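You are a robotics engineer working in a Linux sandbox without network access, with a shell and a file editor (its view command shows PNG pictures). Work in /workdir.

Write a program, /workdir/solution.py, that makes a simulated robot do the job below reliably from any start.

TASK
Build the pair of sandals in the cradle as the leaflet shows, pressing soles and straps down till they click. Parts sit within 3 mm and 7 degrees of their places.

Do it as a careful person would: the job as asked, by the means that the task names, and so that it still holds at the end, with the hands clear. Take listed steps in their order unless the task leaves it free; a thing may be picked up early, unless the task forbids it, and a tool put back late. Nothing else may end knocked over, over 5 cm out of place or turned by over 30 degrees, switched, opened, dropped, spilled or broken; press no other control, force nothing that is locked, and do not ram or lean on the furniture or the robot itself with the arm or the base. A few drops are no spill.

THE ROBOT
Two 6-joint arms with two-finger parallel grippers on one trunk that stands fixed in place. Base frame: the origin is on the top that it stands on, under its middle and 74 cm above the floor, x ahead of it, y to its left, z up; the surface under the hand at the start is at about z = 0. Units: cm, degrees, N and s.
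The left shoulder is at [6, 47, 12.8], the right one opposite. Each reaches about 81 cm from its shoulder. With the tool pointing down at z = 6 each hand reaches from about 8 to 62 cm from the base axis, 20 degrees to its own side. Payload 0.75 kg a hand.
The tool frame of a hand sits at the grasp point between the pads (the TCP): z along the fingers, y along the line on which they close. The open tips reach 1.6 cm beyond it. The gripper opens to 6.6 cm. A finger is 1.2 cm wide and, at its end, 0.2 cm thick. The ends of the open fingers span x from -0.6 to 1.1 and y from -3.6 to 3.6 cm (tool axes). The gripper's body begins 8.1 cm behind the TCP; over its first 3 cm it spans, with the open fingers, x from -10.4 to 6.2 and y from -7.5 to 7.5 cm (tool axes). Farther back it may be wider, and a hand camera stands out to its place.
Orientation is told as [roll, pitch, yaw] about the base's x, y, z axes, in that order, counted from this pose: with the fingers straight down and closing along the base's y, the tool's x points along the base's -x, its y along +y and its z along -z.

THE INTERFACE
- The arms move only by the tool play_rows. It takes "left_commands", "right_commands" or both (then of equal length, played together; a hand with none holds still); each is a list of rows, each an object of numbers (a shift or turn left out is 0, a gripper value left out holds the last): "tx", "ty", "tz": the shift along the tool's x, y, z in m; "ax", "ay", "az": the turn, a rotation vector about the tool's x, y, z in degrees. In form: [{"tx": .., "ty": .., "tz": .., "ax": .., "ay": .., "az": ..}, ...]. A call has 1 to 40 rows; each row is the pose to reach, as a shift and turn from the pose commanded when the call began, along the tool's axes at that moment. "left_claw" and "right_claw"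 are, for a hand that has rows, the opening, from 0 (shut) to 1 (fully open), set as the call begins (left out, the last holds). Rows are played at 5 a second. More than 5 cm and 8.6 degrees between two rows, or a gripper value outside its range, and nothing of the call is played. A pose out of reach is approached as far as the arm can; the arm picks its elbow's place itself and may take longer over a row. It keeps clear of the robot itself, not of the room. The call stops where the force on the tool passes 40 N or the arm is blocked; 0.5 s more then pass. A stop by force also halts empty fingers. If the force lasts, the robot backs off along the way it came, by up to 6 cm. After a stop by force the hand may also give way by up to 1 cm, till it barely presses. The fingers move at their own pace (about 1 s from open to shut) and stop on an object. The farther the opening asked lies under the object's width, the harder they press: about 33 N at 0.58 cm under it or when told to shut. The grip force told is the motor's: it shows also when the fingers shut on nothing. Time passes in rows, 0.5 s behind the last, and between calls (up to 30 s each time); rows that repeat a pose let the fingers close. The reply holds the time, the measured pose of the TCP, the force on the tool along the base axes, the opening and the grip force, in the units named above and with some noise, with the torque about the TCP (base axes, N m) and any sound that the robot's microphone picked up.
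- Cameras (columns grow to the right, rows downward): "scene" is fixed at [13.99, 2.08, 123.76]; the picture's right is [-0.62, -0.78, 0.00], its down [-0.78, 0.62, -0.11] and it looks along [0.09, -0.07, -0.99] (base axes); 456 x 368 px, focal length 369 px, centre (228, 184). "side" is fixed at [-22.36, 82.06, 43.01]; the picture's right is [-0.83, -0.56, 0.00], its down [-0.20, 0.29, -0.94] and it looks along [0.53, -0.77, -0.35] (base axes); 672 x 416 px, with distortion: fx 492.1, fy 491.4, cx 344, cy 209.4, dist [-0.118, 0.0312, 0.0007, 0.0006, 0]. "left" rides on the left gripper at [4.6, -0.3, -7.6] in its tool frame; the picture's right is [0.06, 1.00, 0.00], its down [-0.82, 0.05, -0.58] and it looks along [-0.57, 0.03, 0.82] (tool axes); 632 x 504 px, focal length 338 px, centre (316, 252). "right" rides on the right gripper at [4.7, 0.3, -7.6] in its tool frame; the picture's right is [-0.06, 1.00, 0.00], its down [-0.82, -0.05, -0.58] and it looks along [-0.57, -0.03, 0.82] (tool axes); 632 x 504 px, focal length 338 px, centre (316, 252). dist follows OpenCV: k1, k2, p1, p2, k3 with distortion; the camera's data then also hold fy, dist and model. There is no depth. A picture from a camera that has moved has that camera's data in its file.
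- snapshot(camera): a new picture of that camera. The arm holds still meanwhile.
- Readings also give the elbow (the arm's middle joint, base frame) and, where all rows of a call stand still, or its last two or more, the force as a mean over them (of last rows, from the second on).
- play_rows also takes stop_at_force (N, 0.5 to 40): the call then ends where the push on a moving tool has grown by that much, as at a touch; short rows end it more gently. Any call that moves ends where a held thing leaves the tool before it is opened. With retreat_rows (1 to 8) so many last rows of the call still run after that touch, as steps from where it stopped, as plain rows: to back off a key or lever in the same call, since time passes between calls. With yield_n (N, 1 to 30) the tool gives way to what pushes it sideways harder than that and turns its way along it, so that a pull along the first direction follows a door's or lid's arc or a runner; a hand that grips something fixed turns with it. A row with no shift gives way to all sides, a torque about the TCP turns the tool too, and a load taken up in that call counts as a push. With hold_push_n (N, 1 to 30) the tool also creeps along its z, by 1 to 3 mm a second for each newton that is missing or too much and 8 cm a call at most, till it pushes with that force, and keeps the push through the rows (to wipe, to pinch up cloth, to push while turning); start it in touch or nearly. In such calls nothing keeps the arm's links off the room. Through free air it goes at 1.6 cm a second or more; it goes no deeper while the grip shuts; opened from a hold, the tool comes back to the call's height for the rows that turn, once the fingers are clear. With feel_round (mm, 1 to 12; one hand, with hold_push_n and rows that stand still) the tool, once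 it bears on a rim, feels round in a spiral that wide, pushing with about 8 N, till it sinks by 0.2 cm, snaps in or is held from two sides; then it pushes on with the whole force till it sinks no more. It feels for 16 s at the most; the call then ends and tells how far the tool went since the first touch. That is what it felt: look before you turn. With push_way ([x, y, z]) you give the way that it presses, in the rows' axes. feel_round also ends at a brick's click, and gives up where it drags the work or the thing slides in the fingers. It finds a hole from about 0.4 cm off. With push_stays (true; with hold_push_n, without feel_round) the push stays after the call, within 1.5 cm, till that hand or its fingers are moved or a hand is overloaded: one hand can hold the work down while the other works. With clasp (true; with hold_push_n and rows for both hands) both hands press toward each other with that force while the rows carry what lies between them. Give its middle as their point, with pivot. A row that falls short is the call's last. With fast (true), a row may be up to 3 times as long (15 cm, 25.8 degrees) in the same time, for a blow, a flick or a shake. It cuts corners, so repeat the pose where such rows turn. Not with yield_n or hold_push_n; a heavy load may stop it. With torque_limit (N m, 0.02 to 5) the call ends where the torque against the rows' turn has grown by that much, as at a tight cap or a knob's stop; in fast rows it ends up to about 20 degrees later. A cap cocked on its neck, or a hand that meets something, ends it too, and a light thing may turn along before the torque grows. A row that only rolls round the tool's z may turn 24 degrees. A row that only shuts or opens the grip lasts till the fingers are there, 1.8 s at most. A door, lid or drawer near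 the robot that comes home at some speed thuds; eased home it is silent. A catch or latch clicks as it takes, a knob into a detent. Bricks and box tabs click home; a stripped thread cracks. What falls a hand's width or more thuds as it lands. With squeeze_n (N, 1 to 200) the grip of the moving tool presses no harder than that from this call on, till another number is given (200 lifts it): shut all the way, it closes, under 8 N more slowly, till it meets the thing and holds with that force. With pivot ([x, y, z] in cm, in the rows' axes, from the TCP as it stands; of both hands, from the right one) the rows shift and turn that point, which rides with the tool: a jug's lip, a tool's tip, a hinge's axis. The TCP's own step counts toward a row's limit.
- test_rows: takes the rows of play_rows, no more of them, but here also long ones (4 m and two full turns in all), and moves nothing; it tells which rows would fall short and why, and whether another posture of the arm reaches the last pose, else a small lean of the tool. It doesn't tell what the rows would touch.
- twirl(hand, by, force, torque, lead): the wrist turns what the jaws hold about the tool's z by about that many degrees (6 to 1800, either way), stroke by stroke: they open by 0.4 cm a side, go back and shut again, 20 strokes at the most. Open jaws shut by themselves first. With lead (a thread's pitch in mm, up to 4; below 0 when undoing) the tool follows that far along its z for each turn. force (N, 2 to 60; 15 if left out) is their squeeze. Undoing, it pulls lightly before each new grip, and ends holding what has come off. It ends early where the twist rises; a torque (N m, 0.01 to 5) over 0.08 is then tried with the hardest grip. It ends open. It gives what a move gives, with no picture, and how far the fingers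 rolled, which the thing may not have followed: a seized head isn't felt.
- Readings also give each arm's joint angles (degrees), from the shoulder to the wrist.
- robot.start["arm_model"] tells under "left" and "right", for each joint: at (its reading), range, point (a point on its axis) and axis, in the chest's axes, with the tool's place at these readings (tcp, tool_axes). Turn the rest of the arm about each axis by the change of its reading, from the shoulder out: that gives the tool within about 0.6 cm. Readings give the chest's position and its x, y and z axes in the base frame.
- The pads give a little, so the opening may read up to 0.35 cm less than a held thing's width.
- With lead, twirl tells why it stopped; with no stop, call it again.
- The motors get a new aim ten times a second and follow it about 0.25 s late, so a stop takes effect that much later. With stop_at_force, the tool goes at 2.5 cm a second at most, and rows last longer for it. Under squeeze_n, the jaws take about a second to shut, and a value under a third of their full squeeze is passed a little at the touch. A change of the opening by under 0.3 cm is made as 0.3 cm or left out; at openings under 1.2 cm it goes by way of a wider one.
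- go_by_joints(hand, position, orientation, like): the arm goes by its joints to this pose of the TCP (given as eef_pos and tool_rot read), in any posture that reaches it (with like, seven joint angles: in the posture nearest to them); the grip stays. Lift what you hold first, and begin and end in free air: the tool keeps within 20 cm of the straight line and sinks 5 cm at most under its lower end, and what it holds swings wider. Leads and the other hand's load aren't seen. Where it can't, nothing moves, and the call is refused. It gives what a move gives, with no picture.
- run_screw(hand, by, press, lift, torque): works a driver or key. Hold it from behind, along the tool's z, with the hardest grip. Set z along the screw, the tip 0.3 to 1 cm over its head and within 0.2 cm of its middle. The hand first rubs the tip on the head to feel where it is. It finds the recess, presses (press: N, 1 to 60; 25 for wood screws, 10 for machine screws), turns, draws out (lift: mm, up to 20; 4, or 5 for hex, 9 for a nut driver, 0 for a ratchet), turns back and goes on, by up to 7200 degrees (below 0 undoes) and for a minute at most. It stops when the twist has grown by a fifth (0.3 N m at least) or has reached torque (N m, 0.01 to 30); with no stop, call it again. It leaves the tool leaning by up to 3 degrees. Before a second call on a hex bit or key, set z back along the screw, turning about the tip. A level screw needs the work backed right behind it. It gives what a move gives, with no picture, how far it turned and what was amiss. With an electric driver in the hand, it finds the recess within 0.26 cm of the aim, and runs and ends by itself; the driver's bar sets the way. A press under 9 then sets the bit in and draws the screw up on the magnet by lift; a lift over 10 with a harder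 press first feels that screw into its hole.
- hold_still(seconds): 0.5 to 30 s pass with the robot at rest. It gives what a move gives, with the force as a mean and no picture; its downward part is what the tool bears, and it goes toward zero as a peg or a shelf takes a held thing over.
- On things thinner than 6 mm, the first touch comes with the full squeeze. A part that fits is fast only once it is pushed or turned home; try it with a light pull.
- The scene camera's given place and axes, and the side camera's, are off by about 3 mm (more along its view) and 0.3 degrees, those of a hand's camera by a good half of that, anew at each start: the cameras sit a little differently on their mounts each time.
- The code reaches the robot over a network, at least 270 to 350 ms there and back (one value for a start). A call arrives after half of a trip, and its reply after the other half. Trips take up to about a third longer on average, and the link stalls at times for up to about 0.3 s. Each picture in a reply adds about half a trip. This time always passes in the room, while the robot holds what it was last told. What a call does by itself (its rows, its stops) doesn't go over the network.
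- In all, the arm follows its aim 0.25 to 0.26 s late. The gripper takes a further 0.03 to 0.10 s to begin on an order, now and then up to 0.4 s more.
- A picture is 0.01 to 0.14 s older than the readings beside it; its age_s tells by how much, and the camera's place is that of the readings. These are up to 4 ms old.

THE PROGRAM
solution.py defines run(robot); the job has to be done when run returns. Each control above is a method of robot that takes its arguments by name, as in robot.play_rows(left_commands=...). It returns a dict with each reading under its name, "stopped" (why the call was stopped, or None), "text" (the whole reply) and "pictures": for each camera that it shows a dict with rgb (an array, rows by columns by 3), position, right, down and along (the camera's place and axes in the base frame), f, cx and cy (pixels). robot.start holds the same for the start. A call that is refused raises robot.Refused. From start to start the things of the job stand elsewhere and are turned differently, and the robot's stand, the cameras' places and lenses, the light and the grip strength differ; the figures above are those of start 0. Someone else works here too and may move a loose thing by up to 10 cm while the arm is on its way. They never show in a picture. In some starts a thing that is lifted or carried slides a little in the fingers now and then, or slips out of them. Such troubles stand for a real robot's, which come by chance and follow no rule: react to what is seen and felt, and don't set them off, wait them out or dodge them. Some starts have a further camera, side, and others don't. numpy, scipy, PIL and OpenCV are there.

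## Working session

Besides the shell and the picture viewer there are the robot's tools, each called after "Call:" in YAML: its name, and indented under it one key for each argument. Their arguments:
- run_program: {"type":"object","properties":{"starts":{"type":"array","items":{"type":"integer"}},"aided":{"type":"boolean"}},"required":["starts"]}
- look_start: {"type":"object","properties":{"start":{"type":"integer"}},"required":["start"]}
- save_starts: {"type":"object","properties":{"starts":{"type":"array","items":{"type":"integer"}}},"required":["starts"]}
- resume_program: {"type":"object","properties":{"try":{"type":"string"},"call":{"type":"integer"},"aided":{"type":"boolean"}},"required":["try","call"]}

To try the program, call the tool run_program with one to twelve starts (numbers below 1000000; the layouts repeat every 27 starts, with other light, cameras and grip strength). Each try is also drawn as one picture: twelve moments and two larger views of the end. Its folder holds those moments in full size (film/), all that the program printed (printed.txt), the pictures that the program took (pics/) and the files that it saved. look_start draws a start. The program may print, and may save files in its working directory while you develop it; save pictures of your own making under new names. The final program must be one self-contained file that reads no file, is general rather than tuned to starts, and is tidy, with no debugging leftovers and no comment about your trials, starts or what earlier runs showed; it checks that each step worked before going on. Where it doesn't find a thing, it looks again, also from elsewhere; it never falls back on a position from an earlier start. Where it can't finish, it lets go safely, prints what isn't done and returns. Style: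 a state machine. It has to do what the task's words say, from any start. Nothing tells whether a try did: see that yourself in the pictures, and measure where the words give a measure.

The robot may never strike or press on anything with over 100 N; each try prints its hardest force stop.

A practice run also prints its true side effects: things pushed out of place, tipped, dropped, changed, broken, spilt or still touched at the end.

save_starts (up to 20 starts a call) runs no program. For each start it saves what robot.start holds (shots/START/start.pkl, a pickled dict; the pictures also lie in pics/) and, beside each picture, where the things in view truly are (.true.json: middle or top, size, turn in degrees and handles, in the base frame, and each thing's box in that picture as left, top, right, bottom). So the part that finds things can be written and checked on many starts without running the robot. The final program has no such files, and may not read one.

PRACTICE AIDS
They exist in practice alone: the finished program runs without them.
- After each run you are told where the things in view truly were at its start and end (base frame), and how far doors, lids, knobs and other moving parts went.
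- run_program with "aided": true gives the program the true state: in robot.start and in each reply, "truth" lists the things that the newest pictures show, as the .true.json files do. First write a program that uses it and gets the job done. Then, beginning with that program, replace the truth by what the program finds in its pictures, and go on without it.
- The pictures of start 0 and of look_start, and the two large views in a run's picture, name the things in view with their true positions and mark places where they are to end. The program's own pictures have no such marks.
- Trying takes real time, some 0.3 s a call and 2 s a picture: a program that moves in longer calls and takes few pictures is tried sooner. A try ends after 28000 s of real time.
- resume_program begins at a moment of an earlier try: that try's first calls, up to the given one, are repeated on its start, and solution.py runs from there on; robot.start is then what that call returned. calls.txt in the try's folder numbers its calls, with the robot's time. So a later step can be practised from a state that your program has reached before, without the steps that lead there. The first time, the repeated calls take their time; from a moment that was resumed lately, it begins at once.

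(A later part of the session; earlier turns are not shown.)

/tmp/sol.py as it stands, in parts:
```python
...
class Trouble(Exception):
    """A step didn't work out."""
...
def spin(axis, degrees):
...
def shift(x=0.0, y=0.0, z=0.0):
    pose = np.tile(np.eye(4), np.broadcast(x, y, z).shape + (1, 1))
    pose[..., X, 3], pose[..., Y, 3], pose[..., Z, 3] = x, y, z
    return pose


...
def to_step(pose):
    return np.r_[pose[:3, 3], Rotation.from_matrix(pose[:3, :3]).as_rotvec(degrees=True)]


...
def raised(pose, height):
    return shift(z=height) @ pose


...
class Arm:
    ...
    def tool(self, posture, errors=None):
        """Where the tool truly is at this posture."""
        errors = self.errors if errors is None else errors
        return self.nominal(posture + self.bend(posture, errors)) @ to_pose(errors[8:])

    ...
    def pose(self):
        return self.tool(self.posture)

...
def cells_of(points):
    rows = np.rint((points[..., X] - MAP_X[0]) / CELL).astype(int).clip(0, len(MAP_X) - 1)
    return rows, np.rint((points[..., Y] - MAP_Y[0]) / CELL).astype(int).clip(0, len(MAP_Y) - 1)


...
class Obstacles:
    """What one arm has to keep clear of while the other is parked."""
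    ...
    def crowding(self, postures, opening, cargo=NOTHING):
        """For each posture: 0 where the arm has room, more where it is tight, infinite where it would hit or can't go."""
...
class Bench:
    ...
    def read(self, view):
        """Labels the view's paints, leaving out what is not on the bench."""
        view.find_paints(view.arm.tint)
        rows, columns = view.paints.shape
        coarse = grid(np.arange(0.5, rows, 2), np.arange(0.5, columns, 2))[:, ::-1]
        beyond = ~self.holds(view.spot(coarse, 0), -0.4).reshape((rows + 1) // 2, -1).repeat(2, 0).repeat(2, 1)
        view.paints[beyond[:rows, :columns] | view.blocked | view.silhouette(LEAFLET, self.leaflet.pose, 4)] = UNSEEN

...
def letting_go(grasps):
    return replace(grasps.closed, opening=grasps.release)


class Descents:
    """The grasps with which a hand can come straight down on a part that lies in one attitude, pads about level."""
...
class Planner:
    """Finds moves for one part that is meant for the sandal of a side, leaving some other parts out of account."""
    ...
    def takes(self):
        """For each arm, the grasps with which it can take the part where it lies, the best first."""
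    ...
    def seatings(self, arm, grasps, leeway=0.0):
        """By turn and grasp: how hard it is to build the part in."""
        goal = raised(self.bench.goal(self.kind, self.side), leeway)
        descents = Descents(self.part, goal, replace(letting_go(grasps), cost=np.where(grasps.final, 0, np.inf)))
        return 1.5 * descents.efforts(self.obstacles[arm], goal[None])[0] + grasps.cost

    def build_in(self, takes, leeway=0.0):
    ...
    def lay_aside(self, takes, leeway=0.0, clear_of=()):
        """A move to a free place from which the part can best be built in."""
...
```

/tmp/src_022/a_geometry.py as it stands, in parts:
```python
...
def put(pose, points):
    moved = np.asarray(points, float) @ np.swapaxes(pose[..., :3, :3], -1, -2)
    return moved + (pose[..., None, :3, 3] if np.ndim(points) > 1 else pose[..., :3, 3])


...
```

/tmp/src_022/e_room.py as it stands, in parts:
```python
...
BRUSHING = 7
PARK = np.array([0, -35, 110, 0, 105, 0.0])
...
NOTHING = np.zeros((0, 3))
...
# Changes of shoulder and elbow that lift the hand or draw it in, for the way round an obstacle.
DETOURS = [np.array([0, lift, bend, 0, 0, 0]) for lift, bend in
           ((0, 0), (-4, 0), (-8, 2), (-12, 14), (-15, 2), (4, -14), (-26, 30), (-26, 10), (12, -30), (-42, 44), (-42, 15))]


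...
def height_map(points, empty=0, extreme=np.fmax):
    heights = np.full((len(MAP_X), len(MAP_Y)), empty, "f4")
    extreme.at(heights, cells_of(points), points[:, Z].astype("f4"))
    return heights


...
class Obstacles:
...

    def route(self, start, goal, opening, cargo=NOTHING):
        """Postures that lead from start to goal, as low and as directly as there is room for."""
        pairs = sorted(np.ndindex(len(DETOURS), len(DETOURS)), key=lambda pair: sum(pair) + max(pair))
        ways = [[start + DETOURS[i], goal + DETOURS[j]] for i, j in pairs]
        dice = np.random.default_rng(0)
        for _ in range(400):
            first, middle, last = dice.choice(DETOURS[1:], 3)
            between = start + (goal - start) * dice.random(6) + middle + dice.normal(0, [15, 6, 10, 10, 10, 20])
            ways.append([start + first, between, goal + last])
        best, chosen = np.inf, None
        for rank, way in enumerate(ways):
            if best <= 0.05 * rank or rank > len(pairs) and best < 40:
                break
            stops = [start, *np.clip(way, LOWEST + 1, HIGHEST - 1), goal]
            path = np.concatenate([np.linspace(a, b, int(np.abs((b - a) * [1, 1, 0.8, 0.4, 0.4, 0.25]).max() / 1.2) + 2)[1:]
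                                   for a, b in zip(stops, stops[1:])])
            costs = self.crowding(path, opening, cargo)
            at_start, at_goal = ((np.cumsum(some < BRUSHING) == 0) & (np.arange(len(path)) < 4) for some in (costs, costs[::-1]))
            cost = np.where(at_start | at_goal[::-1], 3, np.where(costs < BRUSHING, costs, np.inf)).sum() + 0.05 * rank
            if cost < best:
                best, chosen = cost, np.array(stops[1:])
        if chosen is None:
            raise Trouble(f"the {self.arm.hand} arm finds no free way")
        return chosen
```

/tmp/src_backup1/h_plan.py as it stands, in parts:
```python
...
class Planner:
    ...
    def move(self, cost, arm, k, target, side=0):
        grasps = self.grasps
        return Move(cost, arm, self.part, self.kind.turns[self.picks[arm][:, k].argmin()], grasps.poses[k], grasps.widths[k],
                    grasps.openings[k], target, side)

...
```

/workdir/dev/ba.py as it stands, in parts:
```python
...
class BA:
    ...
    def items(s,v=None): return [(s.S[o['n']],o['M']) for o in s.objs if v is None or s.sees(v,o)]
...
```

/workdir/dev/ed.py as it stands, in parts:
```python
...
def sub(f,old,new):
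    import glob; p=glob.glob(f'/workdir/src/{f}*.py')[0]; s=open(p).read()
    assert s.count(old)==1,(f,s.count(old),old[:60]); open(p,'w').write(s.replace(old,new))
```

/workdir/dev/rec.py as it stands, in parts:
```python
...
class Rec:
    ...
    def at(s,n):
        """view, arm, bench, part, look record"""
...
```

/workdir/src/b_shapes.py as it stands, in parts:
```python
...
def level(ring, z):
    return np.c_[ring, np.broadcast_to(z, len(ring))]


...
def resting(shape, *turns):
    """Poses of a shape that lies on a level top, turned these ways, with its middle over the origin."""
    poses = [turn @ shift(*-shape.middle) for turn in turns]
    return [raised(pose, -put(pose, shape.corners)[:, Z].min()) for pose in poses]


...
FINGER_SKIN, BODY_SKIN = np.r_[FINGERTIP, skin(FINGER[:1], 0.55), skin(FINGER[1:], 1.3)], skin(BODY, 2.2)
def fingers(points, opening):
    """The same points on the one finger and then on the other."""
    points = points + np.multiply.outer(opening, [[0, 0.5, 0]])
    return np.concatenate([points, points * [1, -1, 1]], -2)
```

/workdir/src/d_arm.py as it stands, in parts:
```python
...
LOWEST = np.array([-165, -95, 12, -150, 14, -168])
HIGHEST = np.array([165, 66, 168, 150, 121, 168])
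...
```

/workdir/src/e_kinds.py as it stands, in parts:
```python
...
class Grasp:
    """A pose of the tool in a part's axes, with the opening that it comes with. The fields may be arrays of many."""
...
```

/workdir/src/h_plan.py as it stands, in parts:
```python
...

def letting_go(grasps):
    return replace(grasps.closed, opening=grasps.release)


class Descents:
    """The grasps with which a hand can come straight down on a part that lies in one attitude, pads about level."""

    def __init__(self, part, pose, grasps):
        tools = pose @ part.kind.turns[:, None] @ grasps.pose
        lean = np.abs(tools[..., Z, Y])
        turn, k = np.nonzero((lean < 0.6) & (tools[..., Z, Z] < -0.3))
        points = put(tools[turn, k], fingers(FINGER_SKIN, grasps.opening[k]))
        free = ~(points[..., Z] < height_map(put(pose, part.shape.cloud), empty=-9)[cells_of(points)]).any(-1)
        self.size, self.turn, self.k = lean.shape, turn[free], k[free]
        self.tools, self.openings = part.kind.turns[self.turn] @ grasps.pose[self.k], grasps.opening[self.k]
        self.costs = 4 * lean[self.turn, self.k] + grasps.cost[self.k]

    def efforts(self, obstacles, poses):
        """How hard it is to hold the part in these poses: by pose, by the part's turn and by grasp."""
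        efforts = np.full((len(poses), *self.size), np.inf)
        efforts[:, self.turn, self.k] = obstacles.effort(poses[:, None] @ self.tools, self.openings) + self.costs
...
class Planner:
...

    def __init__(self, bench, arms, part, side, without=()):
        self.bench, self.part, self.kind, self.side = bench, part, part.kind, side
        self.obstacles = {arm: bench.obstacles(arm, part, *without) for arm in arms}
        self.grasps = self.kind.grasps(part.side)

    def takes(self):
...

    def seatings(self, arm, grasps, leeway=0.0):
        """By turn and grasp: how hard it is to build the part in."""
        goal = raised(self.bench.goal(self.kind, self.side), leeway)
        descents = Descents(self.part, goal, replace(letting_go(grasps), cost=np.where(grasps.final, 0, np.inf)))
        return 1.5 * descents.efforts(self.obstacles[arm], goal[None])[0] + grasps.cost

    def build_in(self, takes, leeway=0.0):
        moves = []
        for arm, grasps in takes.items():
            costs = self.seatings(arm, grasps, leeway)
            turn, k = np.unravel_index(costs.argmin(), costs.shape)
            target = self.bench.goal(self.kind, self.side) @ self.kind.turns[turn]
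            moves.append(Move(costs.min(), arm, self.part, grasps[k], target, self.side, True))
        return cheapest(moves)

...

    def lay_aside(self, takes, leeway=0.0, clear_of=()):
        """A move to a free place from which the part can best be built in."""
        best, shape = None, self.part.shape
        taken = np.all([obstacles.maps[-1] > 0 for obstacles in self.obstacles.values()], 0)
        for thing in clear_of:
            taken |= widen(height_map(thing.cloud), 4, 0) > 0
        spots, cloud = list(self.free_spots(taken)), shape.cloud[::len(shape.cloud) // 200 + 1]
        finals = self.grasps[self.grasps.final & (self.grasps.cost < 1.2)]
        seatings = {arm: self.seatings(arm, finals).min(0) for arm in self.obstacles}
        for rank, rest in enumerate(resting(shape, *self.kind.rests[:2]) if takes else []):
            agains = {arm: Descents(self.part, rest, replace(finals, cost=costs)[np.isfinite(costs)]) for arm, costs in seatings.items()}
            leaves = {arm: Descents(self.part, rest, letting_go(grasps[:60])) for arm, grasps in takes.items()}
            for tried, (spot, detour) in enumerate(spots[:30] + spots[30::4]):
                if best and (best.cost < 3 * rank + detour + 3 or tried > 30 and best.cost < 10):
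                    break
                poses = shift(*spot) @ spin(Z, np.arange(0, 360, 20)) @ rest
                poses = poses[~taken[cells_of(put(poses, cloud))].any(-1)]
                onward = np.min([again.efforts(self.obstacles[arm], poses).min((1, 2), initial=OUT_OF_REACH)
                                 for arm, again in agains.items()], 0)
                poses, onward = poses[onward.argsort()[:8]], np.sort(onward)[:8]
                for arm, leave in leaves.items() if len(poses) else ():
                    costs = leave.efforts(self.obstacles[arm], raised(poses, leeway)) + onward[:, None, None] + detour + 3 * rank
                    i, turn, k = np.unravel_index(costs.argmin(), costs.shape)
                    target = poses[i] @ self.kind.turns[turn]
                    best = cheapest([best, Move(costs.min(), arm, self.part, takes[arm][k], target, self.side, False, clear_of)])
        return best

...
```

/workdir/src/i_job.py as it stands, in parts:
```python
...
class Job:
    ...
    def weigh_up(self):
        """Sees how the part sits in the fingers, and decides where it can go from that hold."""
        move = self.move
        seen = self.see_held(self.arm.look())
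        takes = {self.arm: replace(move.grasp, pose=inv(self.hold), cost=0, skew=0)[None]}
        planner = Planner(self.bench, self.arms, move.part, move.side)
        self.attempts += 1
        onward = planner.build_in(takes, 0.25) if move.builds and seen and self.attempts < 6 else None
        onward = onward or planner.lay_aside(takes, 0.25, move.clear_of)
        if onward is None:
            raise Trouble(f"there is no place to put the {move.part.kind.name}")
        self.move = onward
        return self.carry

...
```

```bash
cd /workdir; cat dev/rec.py; python3 dev/sm.py 025 2>&1 | grep -E "==|!!|OFF|unseen|rub0.[3-9]|rub[1-9]" | cut -c1-200
```

```text
import sys,pickle,glob,json; sys.path[:0]=['/workdir/src','/workdir/dev']
from i_job import *
from PIL import Image
np.set_printoptions(precision=2,suppress=True,linewidth=220)
class Rec:
    def __init__(s,run):
        s.dir=glob.glob(f'/workdir/runs/{run}*')[0]; d=pickle.load(open(s.dir+'/rec.pkl','rb')); s.rec={e['n']:e for e in d['rec']}; s.looks={e['n']:e for e in d['looks']}
        fs=sorted((f for f in glob.glob(s.dir+'/pics/*.png') if '/000_' not in f),key=lambda f:int(f.split('/')[-1].split('_')[0])); ns=[n for n,e in s.rec.items() if e['c']=='snapshot']
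        s.files=dict(zip(ns,fs))
    def pic(s,n):
        cam=s.rec[n]['k']['camera']; return dict(s.rec[n]['r']['pictures'][cam],rgb=np.array(Image.open(s.files[n]).convert('RGB')))
    def at(s,n):
        """view, arm, bench, part, look record"""
        L=s.looks[n]
        class Lk: readings={L['hand']+'_opening':L['opening']}; call=lambda *a,**k:{'pictures':{L['hand']:s.pic(n)}}
        a=Hand(Lk(),L['hand']); a.errors,a.lens,a.told,a.tint=L['errors'],L['lens'],L['told'],L['tint']; v=a.look()
        th=lambda t:Thing(KINDS[t[0]].shapes[t[1]],t[2],KINDS[t[0]],t[1])
        B=Bench([Thing(sh,p) for sh,p in zip((CRADLE,RACKS[1],RACKS[-1],LEAFLET),L['fixtures'])]); B.loose=[th(t) for t in L['loose']]; B.built=[th(t) for t in L['built']]
        part=None
        for t in B.built: t.pose=B.goal(t.kind,t.side)
        if L['part']: part=next((t for t in B.loose if np.allclose(t.pose,L['part'][2])),None) or th(L['part'])
        return v,a,B,part,L
PAL=np.array([(255,255,255),(100,180,230),(40,70,130),(255,160,0),(0,255,255),(0,110,255),(0,0,255),(90,50,20),(90,90,90),(0,0,0)],'u1')
def overlay(v,bodies,scale=1,labels=False,crop=None,raw=None):
    im=np.ascontiguousarray((v.image if raw is None else raw)[...,::-1].clip(0,255).astype('u1'))
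    if labels: im=PAL[np.where(v.blocked,9,v.paints)]
    im=cv2.resize(im,None,fx=scale,fy=scale,interpolation=cv2.INTER_CUBIC if scale>1 else cv2.INTER_AREA); sc=[(s,inv(v.camera)@p) for s,p in bodies]
    for s,p in sc:
        for q in v.outline(s,p,sc)[1]: cv2.circle(im,tuple(np.rint((q+.5)*scale-.5).astype(int).tolist()),1 if scale>=1 else 0,(0,255,0),-1)
    if crop is not None:
        c=((v.project(crop[0])+.5)*scale).astype(int); h=crop[1]; im=cv2.copyMakeBorder(im,h,h,h,h,0); c=c.clip(0,np.array(im.shape[1::-1])-2*h); im=im[c[1]:c[1]+2*h,c[0]:c[0]+2*h]
    return np.ascontiguousarray(im[::-1,::-1])
def show(ims,cols,out='a'):
    ims=list(ims)
    while len(ims)%cols: ims.append(ims[0]*0)
    cv2.imwrite(f'/workdir/pics/{out}.png',np.vstack([np.hstack(ims[k:k+cols]) for k in range(0,len(ims),cols)]))
def tag(im,t): cv2.putText(im,str(t),(4,16),0,.55,(0,255,255),2); return im
== 025_start27
outsole 1        @146 +35 go(l c2.3 w5.0 b0) !!118 take outsole isn't where it was go(l c2.0 w5.0 b0) ins3 rub0.05 
heel cushion 1   @315 +75 go(l c12.6 w2.3 b-0) ins24 rub0.83 rub0.84 ins18 
ankle strap -1   @620 +32 go(r c2.8 w4.6 b61) ins6 rub0.38 snap F12
heel strap 1     @720 +32 go(l c0.6 w4.3 b-8) ins3 rub1.36 rub0.77 rub0.19 snap F22
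== 025_start29
rest !!83 calibrate right arm finds no free way !!86 calibrate right arm finds no free way !!89 calibrate right arm finds no free way !!195 calibrate right arm finds no free way !!198 calibrate right 
== 025_start33
toe strap -1     @405 +31 go(r c2.0 w5.5 b48) ins3 rub0.35 snap F27
toe strap 1      @462 +57 go(l c2.0 w5.5 b48) ins9 rub0.60 rub0.11 snap F28
middle strap -1  @571 +56 aside:mid(r c5.8 w0.3 b102) unseen ->aside unseen go(r c2.0 w5.3 b48) ins9 snap F23
heel strap -1    @698 +32 go(r c1.4 w4.3 b-16) ins3 rub0.53 rub0.19 snap F18
== 025_start34
heel cushion -1  @250 +37 go(r c12.5 w2.3 b-0) ins9 rub9.00 
toe strap -1     @429 +39 go(r c2.0 w5.5 b48) ins12 rub0.41 snap F23
middle strap -1  @575 +76 aside:mid(r c4.5 w0.3 b90) go(r c2.0 w5.3 b48) !!525 approach middle strap isn't where it was go(r c2.0 w5.3 b48) ins12 snap F23
== 025_start35
outsole 1        @146 +34 go(l c2.0 w5.0 b0) ins3 rub-0.04 OFF[0.09 0.07 0.35] rub9.00 
rest aside:mid(r c1.8 w5.3 b48) aside:ank(r c2.8 w4.6 b54) go(r c3.2 w3.5 b-14) !!384 weigh_up there is no place to put footbed !!387 weigh_up there is no place to put footbed !!390 weigh_up there is 
== 025_start36
cork midsole 1   @180 +37 go(l c2.0 w5.0 b0) ins6 rub0.47 rub0.15 snap F24
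heel cushion -1  @246 +36 go(r c12.7 w2.3 b0) ins6 rub9.00 
heel cushion 1   @297 +51 go(l c12.8 w2.3 b-0) ins27 rub0.69 rub0.25 
footbed 1        @345 +48 go(l c2.0 w4.9 b0) !!304 take footbed isn't where it was go(l c2.0 w4.9 b0) ins3 rub0.16 snap F23
heel strap -1    @717 +44 go(r c0.5 w4.3 b-8) ins12 rub0.42 snap F27
```

```bash
cd /workdir/dev; cat > t1.py <<'E'
from rec import *
R=Rec('025_start35')
v,a,B,part,L=R.at(387)
g=Grasp(**L['grasp']); print(g.width,g.opening,g.release,g.final)
hold=L['hold']; part.pose=a.tool(v.posture)@hold
gr=replace(g,pose=inv(hold),cost=0,skew=0)[None]
print(to_step(inv(g.pose)@inv(hold)))
goal=B.goal(part.kind,-1)
for name,gg in (('plan',g[None]),('held',gr)):
    d=Descents(part,goal,letting_go(gg)); print(name,d.k,d.costs)
    d=Descents(part,part.grounded,gg); print(name,d.k,d.costs)
E
python3 t1.py
cat > t2.py <<'E'
from rec import *
R=Rec('025_start29')
for n in range(70,90):
    e=R.rec[n]; print(n,e['c'],e['r'].get('right_joint angles'),e['r'].get('right_eef_pos'))
L=R.looks[max(k for k in R.looks if k<84)]
for p in L['fixtures']: print(p[:3,3],np.degrees(np.arctan2(p[1,0],p[0,0])))
E
python3 t2.py
```

```text
3.55 5.35 4.75 True
[-0.02 -0.01 -0.02  0.11 -0.9   0.66]
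plan [0] [1.27]
plan [0] [1.28]
held [] []
held [0] [0.02]
70 play_rows [46.2, 2.1, 0.0, 87.2, -0.1, 110.5, -40.0] [26.97, -25.18, 24.16]
71 snapshot None None
72 play_rows [34.1, -13.2, 0.0, 103.9, 0.1, 108.6, 0.1] [24.52, -34.45, 24.11]
73 snapshot None None
74 play_rows [22.0, 18.7, 0.0, 64.3, -0.2, 116.8, 39.7] [41.5, -32.74, 24.18]
75 snapshot None None
76 play_rows [34.2, 21.5, 0.0, 57.5, 0.0, 100.8, 40.0] [44.15, -21.09, 24.28]
77 snapshot None None
78 play_rows [58.1, 1.7, 0.0, 87.4, 0.1, 110.2, 0.1] [21.96, -21.32, 24.23]
79 snapshot None None
80 play_rows [81.9, -11.6, 0.0, 100.2, -0.1, 90.7, -0.2] [10.27, -17.27, 24.14]
81 snapshot None None
82 play_rows [94.0, -11.1, 0.0, 99.5, 0.0, 91.3, 40.0] [3.89, -16.91, 24.23]
83 snapshot None None
84 play_rows [94.0, -11.1, 0.0, 99.4, 0.0, 91.3, 40.0] [3.87, -16.86, 24.28]
85 play_rows [94.0, -11.1, 0.0, 99.4, 0.0, 91.3, 40.0] [3.87, -16.88, 24.27]
86 play_rows [93.9, -10.9, 0.0, 95.4, 0.0, 95.1, 39.9] [3.98, -16.9, 26.25]
87 play_rows [93.8, -10.8, 0.0, 95.3, 0.0, 95.2, 39.9] [4.0, -16.85, 26.33]
88 play_rows [93.8, -10.8, 0.0, 95.3, 0.0, 95.2, 39.9] [4.0, -16.85, 26.34]
89 play_rows [93.9, -10.3, 0.0, 90.9, 0.0, 99.1, 39.9] [3.93, -16.84, 28.3]
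[33.2 -2.   0. ] 0.0
[48.2 26.   0. ] 0.0
[ 48.2 -30.8   0. ] 0.0
[62.8 -2.   0. ] 1.5000000000000002
```

```bash
cd /workdir/dev; cat > t2.py <<'E'
from rec import *
R=Rec('025_start29')
v,a,B,part,L=R.at(83)
ob=Obstacles(a,B.room,[],5,3)
q=v.posture; print(q)
for d in DETOURS:
    print(d[1:3],ob.crowding(q+np.outer(np.linspace(0,1,12),d),6.6))
print(ob.crowding(np.linspace(q,PARK,70),6.6))
links,tool=a.links(q),a.tool(q)
for nm,p in (('tips',put(tool,fingers(FINGER_SKIN,6.6))),('body',put(tool,BODY_SKIN)),('up',put(links[1],UPPER_ARM)),('fore',put(links[2],FOREARM))):
    for k in range(4):
        bad=p[:,2]<ob.maps[k][cells_of(p)]
        if bad.any(): print(nm,k,p[bad][:4],ob.maps[k][cells_of(p[bad])][:4])
E
python3 t2.py
```

```text
[ 93.9  -11.22  99.64   0.07  91.27  39.93]
[0 0] [0. 0. 0. 0. 0. 0. 0. 0. 0. 0. 0. 0.]
[-4  0] [ 0.  0.  0.  0.  1.  1.  1.  1. inf inf inf inf]
[-8  2] [ 0.  0.  1.  1. inf inf inf inf inf inf inf inf]
[-12  14] [ 0.  0.  1. inf inf inf inf inf inf inf inf inf]
[-15   2] [ 0.  1. inf inf inf inf inf inf inf inf inf inf]
[  4 -14] [ 0.  0.  1.  1.  1.  1. inf inf inf inf inf inf]
[-26  30] [ 0.  1. inf inf inf inf inf inf inf inf inf inf]
[-26  10] [ 0.  1. inf inf inf inf inf inf inf inf inf inf]
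[ 12 -30] [ 0.  1.  1. inf inf inf inf inf inf inf inf inf]
[-42  44] [ 0. inf inf inf inf inf inf inf inf inf inf inf]
[-42  15] [ 0. inf inf inf inf inf inf inf inf inf inf inf]
[ 0.  0.  0.  0.  0.  1.  1. inf inf inf inf inf inf inf inf inf inf inf inf inf inf inf inf inf inf inf inf inf inf inf inf inf inf inf inf inf inf inf inf inf inf inf inf inf inf inf inf inf inf inf inf  1.  1.  1.
  0.  0.  0.  0.  0.  0.  0.  0.  0.  0.  0.  0.  0.  0.  0.  0.]
```

```bash
cd /workdir; cat dev/lg.sh; dev/lg.sh 025_start27 240 316 | cut -c1-190; echo; dev/lg.sh 025_start34 225 251 | cut -c1-190;  echo; dev/lg.sh 025_start36 222 247 | cut -c1-190; echo; dev/lg.sh 025_start35 128 147 | cut -c1-190
```

```text
#!/bin/bash
# lg.sh RUN FROM TO : log lines between two call numbers
awk -v a=$2 -v b=$3 'match($0,/@ ?[0-9]+/){n=substr($0,RSTART+1,RLENGTH-1)+0} n>=a&&n<=b' /workdir/runs/$1*/log.txt | sed 's/\(stock.\{38\}\).*/\1/; s/ 0.00 0.00 0.00 0.00 0.00 0.00\]/]/' | cut -c1-150
DONE heel cushion -1 @ 240
  approach @240 403s
MOVE heel cushion 1 at [22 43 1] c12.6 left w2.3+1.8 b-0 q [-15 -20 153 -1 48 14] > [-73 37 69 -1 75 92] 
    confirm 243 True moved [-0.01 -0.04 -0.02] 0.0 [144 136] truth d=[-0.01 0.21 -0.06] yaw -6.0 tilt 0
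  take @243 413s
    close_in 3 [0.03 0.08 -0.02] rot [0.1 -0.2 0.0]
    confirm 247 True moved [-0.01 -0.00 0.05] 0.9 [296 258] truth d=[-0.02 0.21 -0.00] yaw -6.0 tilt 0
    sink 248 1.63 went [0.06 -0.01 -1.54] F [0.3, -1.2, 2.1] 
  weigh_up @250 421s
    held 251 [0.02 -0.01 0.12 0.01 1.51 0.01] [97 89] sq -0.000 op 2.13 truth d=[-0.07 0.20 -0.18] yaw -6.0 tilt 0
  aim @253 427s
    held 254 [-0.01 -0.01 0.01 0.00 0.34 0.00] [99 94] sq -0.000 op 2.13 truth d=[0.54 0.42 -0.01] yaw -143.0 tilt 2
    register 254 [0.01 -0.07 0.04 0.14 0.03 -0.03 -0.03 -0.06 0.05 0.03 -0.02 0.26] [326 297]
    close_in 6 [-0.01 -0.09 -0.09] rot [-0.0 0.0 0.1]
    held 261 [0.01 -0.00 -0.02 0.02 -0.16 -0.01] [101  89] sq -0.000 op 2.13 truth d=[0.56 0.40 0.05] yaw -143.0 tilt 2
    register 261 [0.05 -0.08 0.05 0.03 -0.05 -0.05 -0.05 -0.05 0.05 0.01 -0.03 0.03] [209 195]
    close_in 9 [0.09 -0.08 0.17] rot [-0.4 -0.1 0.2]
    held 271 [0.01 0.00 -0.03 0.03 -0.07 -0.02] [101  96] sq -0.000 op 2.13 truth d=[0.58 0.38 0.03] yaw -143.0 tilt 2
    register 271 [0.03 -0.08 0.04 0.02 -0.05 -0.07 -0.06 -0.05 0.08 0.01 -0.02 0.01] [220 207]
    close_in 9 [-0.04 0.03 -0.04] rot [0.0 -0.1 -0.1]
    held 281 [0.00 -0.00 0.01 0.00 0.06 -0.00] [101  90] sq -0.000 op 2.13 truth d=[0.63 0.39 0.06] yaw -143.0 tilt 2
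    register 281 [0.01 -0.08 0.06 0.04 -0.06 -0.04 -0.05 -0.05 0.04 -0.00 -0.02 0.02] [213 199]
  insert @281 456s
    sink 282 0.63 went [0.12 -0.01 -0.40] F [1.4, -1.9, 8.3] proud 0.78
    rub 283 went [-0.12 -0.06 0.05] F [1.0, -1.7, -0.2] proud 0.83 op 2.13
    sink 284 0.35 went [0.02 -0.05 0.05] F [-0.6, 3.1, 2.4] proud 0.88
    rub 285 went [-0.08 0.08 -0.03] F [-0.5, 2.4, -1.1] proud 0.84 op 2.13
  weigh_up @286 469s
    held 287 [-0.00 0.03 0.04 -0.02 -3.87 -0.02] [102  90] sq -0.000 op 2.13 truth d=[0.56 0.47 -0.02] yaw -142.0 tilt 8
  aim @288 471s
    held 289 [0.01 -0.01 -0.01 0.01 -1.16 0.01] [102  90] sq -0.000 op 2.13 truth d=[0.59 0.48 0.00] yaw -142.0 tilt 4
    register 289 [0.05 -0.09 0.04 0.09 0.03 0.05 0.01 -0.04 0.26 0.00 -0.02 0.21] [291 263]
    close_in 3 [-0.03 0.05 0.05] rot [-0.0 0.1 0.1]
    held 293 [0.01 0.01 -0.01 -0.01 -0.27 -0.01] [101  89] sq -0.000 op 2.13 truth d=[0.62 0.40 0.07] yaw -142.0 tilt 3
    register 293 [0.03 -0.09 0.06 0.01 -0.02 -0.03 -0.00 -0.03 0.27 -0.00 -0.02 -0.03] [211 200]
    close_in 6 [-0.02 -0.00 0.03] rot [-0.2 -0.0 0.1]
    held 300 [-0.01 -0.00 0.03 -0.02 0.01 -0.02] [102  96] sq -0.000 op 2.13 truth d=[0.58 0.36 0.04] yaw -142.0 tilt 3
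    register 300 [0.04 -0.09 0.04 0.01 -0.01 -0.01 0.00 -0.04 0.28 -0.00 -0.03 0.10] [220 213]
    close_in 9 [0.00 0.07 -0.15] rot [0.2 0.3 0.2]
    held 310 [0.03 -0.00 -0.12 -0.01 -0.33 -0.02] [100  98] sq 0.000 op 2.13 truth d=[0.65 0.42 0.09] yaw -142.0 tilt 3
    register 310 [0.04 -0.08 0.03 0.01 -0.02 -0.01 -0.00 -0.03 0.29 -0.00 -0.02 -0.02] [204 197]
  insert @310 492s
    sink 311 0.69 went [0.11 0.05 -0.68] F [-1.2, -0.5, 2.1] proud 0.56
    sink 312 0.45 went [0.01 0.01 -0.37] F [0.8, -0.6, 1.8] proud 0.19
  inspect @314 496s
    register 315 [0.04 -0.06 0.06 -0.01 0.05 0.01 -0.01 -0.04 0.29 -0.01 -0.01 0.20] [288 268]
    in_place True [0.04 0.02 0.07] [0.04 0.02 0.05 -0.01 0.11 -0.00] [125  97]
DONE heel cushion 1 @ 315
  approach @315 497s
MOVE footbed 1 at [14 29 0] c2.3 left w4.9+1.7 b0 q [-73 -16 152 -1 45 108] > [-69 39 64 -1 77 108] 
    confirm 317 True moved [-0.04 -0.01 -0.08] 0.0 [177 173] truth d=[0.10 0.17 -0.15] yaw -4.0 tilt 0

  aim @225 387s
    held 226 [0.02 0.01 -0.05 -0.04 0.44 0.03] [95 86] sq 0.000 op 2.16 truth d=[-0.49 -0.24 0.20] yaw 159.0 tilt 2
    register 226 [0.05 -0.02 -0.00 0.20 0.15 0.11 -0.08 -0.05 -0.18 0.01 -0.03 0.14] [618 515]
    close_in 9 [0.00 0.05 -0.11] rot [0.3 -0.0 0.0]
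    held 236 [0.01 -0.00 -0.02 -0.03 0.08 0.04] [95 87] sq -0.000 op 2.16 truth d=[-0.46 -0.20 0.19] yaw 158.0 tilt 2
    register 236 [-0.04 0.01 0.05 0.07 0.23 0.06 -0.02 -0.07 -0.04 0.07 -0.07 0.20] [569 435]
  insert @236 399s
    sink 237 0.55 went [-0.02 -0.04 -0.50] F [-0.5, 1.8, 2.4] proud 0.61
    sink 238 0.45 went [0.01 0.06 -0.47] F [-1.0, 0.7, 7.5] proud 0.14
  inspect @240 406s
    register 241 [-0.00 0.01 0.05 0.07 0.19 0.06 -0.03 -0.06 0.17 0.06 -0.05 0.14] [693 551]
  tamp @241 407s
    close_in 3 [-0.03 0.03 -0.05] rot [0.0 -0.1 0.1]
    sink 246 0.65 went [0.05 0.04 -0.66] F [-0.6, 0.6, 2.5] 
    rub 247 went [-0.12 -0.05 -0.15] F [1.3, 0.7, -0.1] proud 9.00 op 0.0
  inspect @249 418s
    register 250 [0.05 0.02 0.05 0.03 0.12 0.23 -0.02 -0.03 -0.21 0.02 -0.06 -0.00] [856 796]
    in_place True [0.01 0.05 0.09] [0.01 -0.05 0.04 0.08 -0.05 -0.00] [124 110]
DONE heel cushion -1 @ 250
  approach @250 460s
MOVE heel cushion 1 at [54 34 1] c12.5 left w2.3+1.8 b0 q [-16 34 78 3 66 -38] > [-67 31 80 3 68 -89] 
    confirm 253 True moved [0.04 0.01 -0.11] 0.0 [144 141] truth d=[-0.47 -0.20 -0.05] yaw -36.0 tilt 0

  aim @223 388s
    held 224 [0.04 0.00 -0.10 0.02 0.79 -0.02] [96 86] sq 0.000 op 2.13 truth d=[-0.23 -0.05 0.19] yaw 135.0 tilt 2
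    register 224 [0.02 -0.00 0.00 0.06 0.05 -0.02 -0.02 0.05 0.27 0.00 0.00 0.00] [518 440]
    close_in 6 [-0.01 -0.09 -0.02] rot [-0.1 0.0 0.1]
    held 231 [0.00 -0.00 0.00 -0.02 0.26 0.03] [97 90] sq 0.000 op 2.13 truth d=[-0.26 -0.00 0.25] yaw 135.0 tilt 2
    register 231 [0.03 0.01 0.01 0.09 0.00 -0.00 -0.02 0.04 0.19 0.00 0.00 0.00] [392 313]
  insert @231 397s
    sink 232 0.67 went [0.00 0.14 -0.68] F [0.3, 0.9, 2.9] proud 0.54
    sink 233 0.45 went [0.02 -0.04 -0.35] F [0.6, 2.2, 4.8] proud 0.19
  inspect @235 404s
    register 236 [0.03 -0.01 0.03 0.04 0.11 -0.06 0.00 0.01 0.57 0.00 0.00 0.00] [672 541]
  tamp @236 405s
    close_in 3 [-0.02 -0.04 -0.03] rot [-0.0 -0.1 -0.1]
    sink 242 0.67 went [0.08 -0.02 -0.79] F [-1.3, -1.2, 0.9] 
    rub 243 went [-0.19 0.24 -0.02] F [0.1, 0.3, 1.8] proud 9.00 op 0.0
  inspect @245 418s
    register 246 [0.00 -0.10 0.04 0.15 0.09 0.29 -0.01 0.04 0.06 -0.04 -0.05 -0.16] [846 783]
    in_place True [0.02 0.05 0.04] [-0.02 -0.05 0.08 0.23 -0.02 -0.01] [125 107]
DONE heel cushion -1 @ 246
  approach @246 460s
MOVE heel cushion 1 at [52 25 1] c12.8 left w2.3+1.8 b-0 q [-25 37 73 -3 69 -29] > [-66 31 78 -3 70 54] 
    confirm 249 True moved [0.05 0.02 0.02] 2.4 [144 124] truth d=[-0.24 0.12 -0.10] yaw 150.0 tilt 0

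  insert @131 216s
    rub 132 went [0.04 -0.21 -0.84] F [3.4, -7.7, -1.8] proud -0.04 op 3.98
  inspect @134 223s
    register 135 [-0.02 0.04 -0.03 -0.08 0.14 -0.07 0.00 0.00 0.00 -0.01 -0.07 0.22] [168 156]
    in_place False [0.09 0.07 0.35] [-0.09 -0.02 -0.04 1.48 0.99 -0.09] [93 81]
  tamp @135 223s
    close_in 3 [-0.06 0.04 0.01] rot [-0.1 0.2 -0.1]
    sink 142 0.71 went [0.00 0.00 -0.66] F [-0.9, -1.8, 3.1] 
    rub 143 went [0.23 -0.15 -0.33] F [4.7, -5.6, 1.7] proud 9.00 op 0.0
  inspect @145 237s
    register 146 [-0.02 0.03 -0.04 -0.00 0.08 0.07] [433 377]
    in_place True [0.02 0.03 0.16] [-0.02 -0.00 0.02 0.78 0.14 -0.03] [167 118]
DONE outsole 1 @ 146
  approach @146 238s
MOVE cork midsole 1 at [29 31 1] c2.0 left w5.0+1.6 b0 q [-38 -2 136 -2 45 -39] > [-64 23 95 -2 62 -64] 
    confirm 149 True moved [-0.07 0.03 -0.01] 0.1 [255 255] truth d=[-0.18 0.14 -0.06] yaw 2.0 tilt 0
```

```bash
cd /workdir/dev; cat ed.py; cat > e1.py <<'E'
from ed import sub
sub('e_r','''DETOURS = [np.array([0, lift, bend, 0, 0, 0]) for lift, bend in
           ((0, 0), (-4, 0), (-8, 2), (-12, 14), (-15, 2), (4, -14), (-26, 30), (-26, 10), (12, -30), (-42, 44), (-42, 15))]
''','''DETOURS = np.array([(0, lift, bend, 0, 0, 0) for lift, bend in
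                    ((0, 0), (-4, 0), (-8, 2), (-12, 14), (-15, 2), (4, -14), (-26, 30), (-26, 10), (12, -30), (-42, 44), (-42, 15))])
# Where none of those will do: the same, scattered over all the joints.
SWERVES = np.random.default_rng(0).normal(DETOURS, [30, 6, 10, 12, 10, 25], (9, *DETOURS.shape)).reshape(-1, 6)
''')
s=open('/workdir/src/e_room.py').read()
i=s.index('    def route(self')
s=s[:i]+'''    def toll(self, stops, opening, cargo):
        """How tight the way through these postures is. Its very ends may be too tight."""
        path = np.concatenate([np.linspace(a, b, int(np.abs((b - a) * [1, 1, 0.8, 0.4, 0.4, 0.25]).max() / 1.2) + 2)[1:]
                               for a, b in zip(stops, stops[1:])])
        costs = self.crowding(path, opening, cargo)
        at_start, at_goal = ((np.cumsum(some < BRUSHING) == 0) & (np.arange(len(path)) < 4) for some in (costs, costs[::-1]))
        return np.where(at_start | at_goal[::-1], 3, np.where(costs < BRUSHING, costs, np.inf)).sum()

    def route(self, start, goal, opening, cargo=NOTHING):
        """Postures that lead from start to goal, as low and as directly as there is room for."""
        best, chosen = np.inf, None
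        for changes in (DETOURS, np.r_[DETOURS, SWERVES]):
            firsts, lasts = ([stop for stop in np.clip(end + changes, LOWEST + 1, HIGHEST - 1)
                              if changes is DETOURS or self.toll([end, stop], opening, cargo) < np.inf] for end in (start, goal))
            pairs = sorted(np.ndindex(len(firsts), len(lasts)), key=lambda pair: sum(pair) + max(pair))
            for rank, (i, j) in enumerate(pairs[:600]):
                if best <= 0.05 * rank:
                    break
                cost = self.toll([start, firsts[i], lasts[j], goal], opening, cargo) + 0.05 * rank
                if cost < best:
                    best, chosen = cost, np.array([firsts[i], lasts[j], goal])
            if best < 40:
                break
        if chosen is None:
            raise Trouble(f"the {self.arm.hand} arm finds no free way")
        return chosen
'''
open('/workdir/src/e_room.py','w').write(s)

sub('h_','''def letting_go(grasps):
    return replace(grasps.closed, opening=grasps.release)


class Descents:
    """The grasps with which a hand can come straight down on a part that lies in one attitude, pads about level."""

    def __init__(self, part, pose, grasps):
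        tools = pose @ part.kind.turns[:, None] @ grasps.pose
        lean = np.abs(tools[..., Z, Y])
        turn, k = np.nonzero((lean < 0.6) & (tools[..., Z, Z] < -0.3))
        points = put(tools[turn, k], fingers(FINGER_SKIN, grasps.opening[k]))
        free = ~(points[..., Z] < height_map(put(pose, part.shape.cloud), empty=-9)[cells_of(points)]).any(-1)
        self.size, self.turn, self.k = lean.shape, turn[free], k[free]
        self.tools, self.openings = part.kind.turns[self.turn] @ grasps.pose[self.k], grasps.opening[self.k]
        self.costs = 4 * lean[self.turn, self.k] + grasps.cost[self.k]
''','''def letting_go(grasps):
    return replace(grasps.closed, opening=grasps.release)


class Descents:
    """The grasps with which a hand can move straight down to a part that lies in one attitude, and up from it.

    The pads are about level. Snagging is the cost of a grasp whose fingers may meet the part on that way.
    """

    def __init__(self, part, pose, grasps, snagging=np.inf):
        tools = pose @ part.kind.turns[:, None] @ grasps.pose
        lean = np.abs(tools[..., Z, Y])
        turn, k = np.nonzero((lean < 0.6) & (tools[..., Z, Z] < -0.3))
        points = put(tools[turn, k], fingers(FINGER_SKIN, grasps.opening[k]))
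        snags = (points[..., Z] < height_map(put(pose, part.shape.cloud), empty=-9)[cells_of(points)]).any(-1)
        costs = 4 * lean[turn, k] + grasps.cost[k] + np.where(snags, snagging, 0)
        self.size, (self.turn, self.k, self.costs) = lean.shape, (values[costs < np.inf] for values in (turn, k, costs))
        self.tools, self.openings = part.kind.turns[self.turn] @ grasps.pose[self.k], grasps.opening[self.k]
''')
sub('h_','''    def __init__(self, bench, arms, part, side, without=()):
        self.bench, self.part, self.kind, self.side = bench, part, part.kind, side
''','''    def __init__(self, bench, arms, part, side, without=()):
        self.bench, self.part, self.kind, self.side = bench, part, part.kind, side
        self.held = part not in bench.loose
        self.leeway, self.snagging = (0.25, 6) if self.held else (0, np.inf)
''')
sub('h_','''    def seatings(self, arm, grasps, leeway=0.0):
        """By turn and grasp: how hard it is to build the part in."""
        goal = raised(self.bench.goal(self.kind, self.side), leeway)
        descents = Descents(self.part, goal, replace(letting_go(grasps), cost=np.where(grasps.final, 0, np.inf)))
''','''    def seatings(self, arm, grasps):
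        """By turn and grasp: how hard it is to build the part in."""
        goal = raised(self.bench.goal(self.kind, self.side), self.leeway)
        descents = Descents(self.part, goal, replace(letting_go(grasps), cost=np.where(grasps.final, 0, np.inf)), self.snagging)
''')
sub('h_','''    def build_in(self, takes, leeway=0.0):
        moves = []
        for arm, grasps in takes.items():
            costs = self.seatings(arm, grasps, leeway)''','''    def build_in(self, takes):
        moves = []
        for arm, grasps in takes.items():
            costs = self.seatings(arm, grasps)''')
sub('h_','''    def lay_aside(self, takes, leeway=0.0, clear_of=()):
        """A move to a free place from which the part can best be built in."""''','''    def lay_aside(self, takes, clear_of=()):
        """A move to a free place from which the part can best be built in. One that is held may be put down just as it hangs."""''')
sub('h_','''        for rank, rest in enumerate(resting(shape, *self.kind.rests[:2]) if takes else []):
''','''        rests = dict(enumerate(resting(shape, *self.kind.rests[:2])))
        if self.held:
            rests.update({4: resting(shape, self.part.pose)[0], 9: raised(resting(shape, self.part.pose)[0], 1)})
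        for rank, rest in rests.items() if takes else ():
''')
sub('h_','''letting_go(grasps[:60])) for''','''letting_go(grasps[:60]), self.snagging) for''')
sub('h_','raised(poses, leeway)','raised(poses, self.leeway)')
sub('i_','planner.build_in(takes, 0.25)','planner.build_in(takes)')
sub('i_','planner.lay_aside(takes, 0.25, move.clear_of)','planner.lay_aside(takes, move.clear_of)')
E
python3 e1.py; grep -n "def resting" -A4 ../src/b_shapes.py; cat >> t2.py <<'E'
import time; t=time.time(); print(ob.route(q,PARK,6.6),time.time()-t)
E
python3 t2.py | tail -4
```

```text
"""sub(file, old, new): exact, unique replacement in src/."""
def sub(f,old,new):
    import glob; p=glob.glob(f'/workdir/src/{f}*.py')[0]; s=open(p).read()
    assert s.count(old)==1,(f,s.count(old),old[:60]); open(p,'w').write(s.replace(old,new))
214:def resting(shape, *turns):
215-    """Poses of a shape that lies on a level top, turned these ways, with its middle over the origin."""
216-    poses = [turn @ shift(*-shape.middle) for turn in turns]
217-    return [raised(pose, -put(pose, shape.corners)[:, Z].min()) for pose in poses]
218-
  0.  0.  0.  0.  0.  0.  0.  0.  0.  0.  0.  0.  0.  0.  0.  0.]
[[ 22.94  -7.85 103.04   5.16  94.98  49.5 ]
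 [  0.   -35.   110.     0.   105.     0.  ]
 [  0.   -35.   110.     0.   105.     0.  ]] 1.1655254364013672
```

```bash
cd /workdir/dev; cat > e1.py <<'E'
from ed import sub
sub('h_','''            rests.update({4: resting(shape, self.part.pose)[0], 9: raised(resting(shape, self.part.pose)[0], 1)})
''','''            hanging, = resting(shape, shift(*-self.part.pose[:3, 3]) @ self.part.pose)
            rests.update({4: hanging, 9: raised(hanging, 1)})
''')
E
python3 e1.py; cat > t1.py <<'E'
from rec import *
import time
R=Rec('025_start35')
v,a,B,part,L=R.at(387)
g=Grasp(**L['grasp'])
hold=L['hold']
for ang in (0,20,50,80):
    h=shift(*PAD)@spin(Y,ang)@shift(*-PAD)@hold
    part.pose=raised(a.tool(v.posture),8)@h
    gr=replace(g,pose=inv(h),cost=0,skew=0)[None]
    P=Planner(B,[a],part,-1); t=time.time(); m=P.build_in({a:gr}); m2=P.lay_aside({a:gr})
    print(ang,P.held,m and m.cost,m2 and (m2.cost,m2.target[:3,3],m2.target[2,2]),time.time()-t)
E
python3 t1.py
```

```text
0 True 10.955656270380127 (np.float64(7.967949218500591), array([ 10., -18.,   0.]), np.float64(1.0)) 0.6786315441131592
20 True 10.955656270380127 (np.float64(7.966577483155537), array([ 10., -18.,   0.]), np.float64(1.0)) 0.6808888912200928
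50 True None (np.float64(20.014216596931096), array([  9.78, -20.82,   6.64]), np.float64(0.6270536841731472)) 1.7912859916687012
80 True None (np.float64(20.175914861649545), array([  9.72, -20.78,   8.42]), np.float64(0.15356034856897907)) 1.4365293979644775
```

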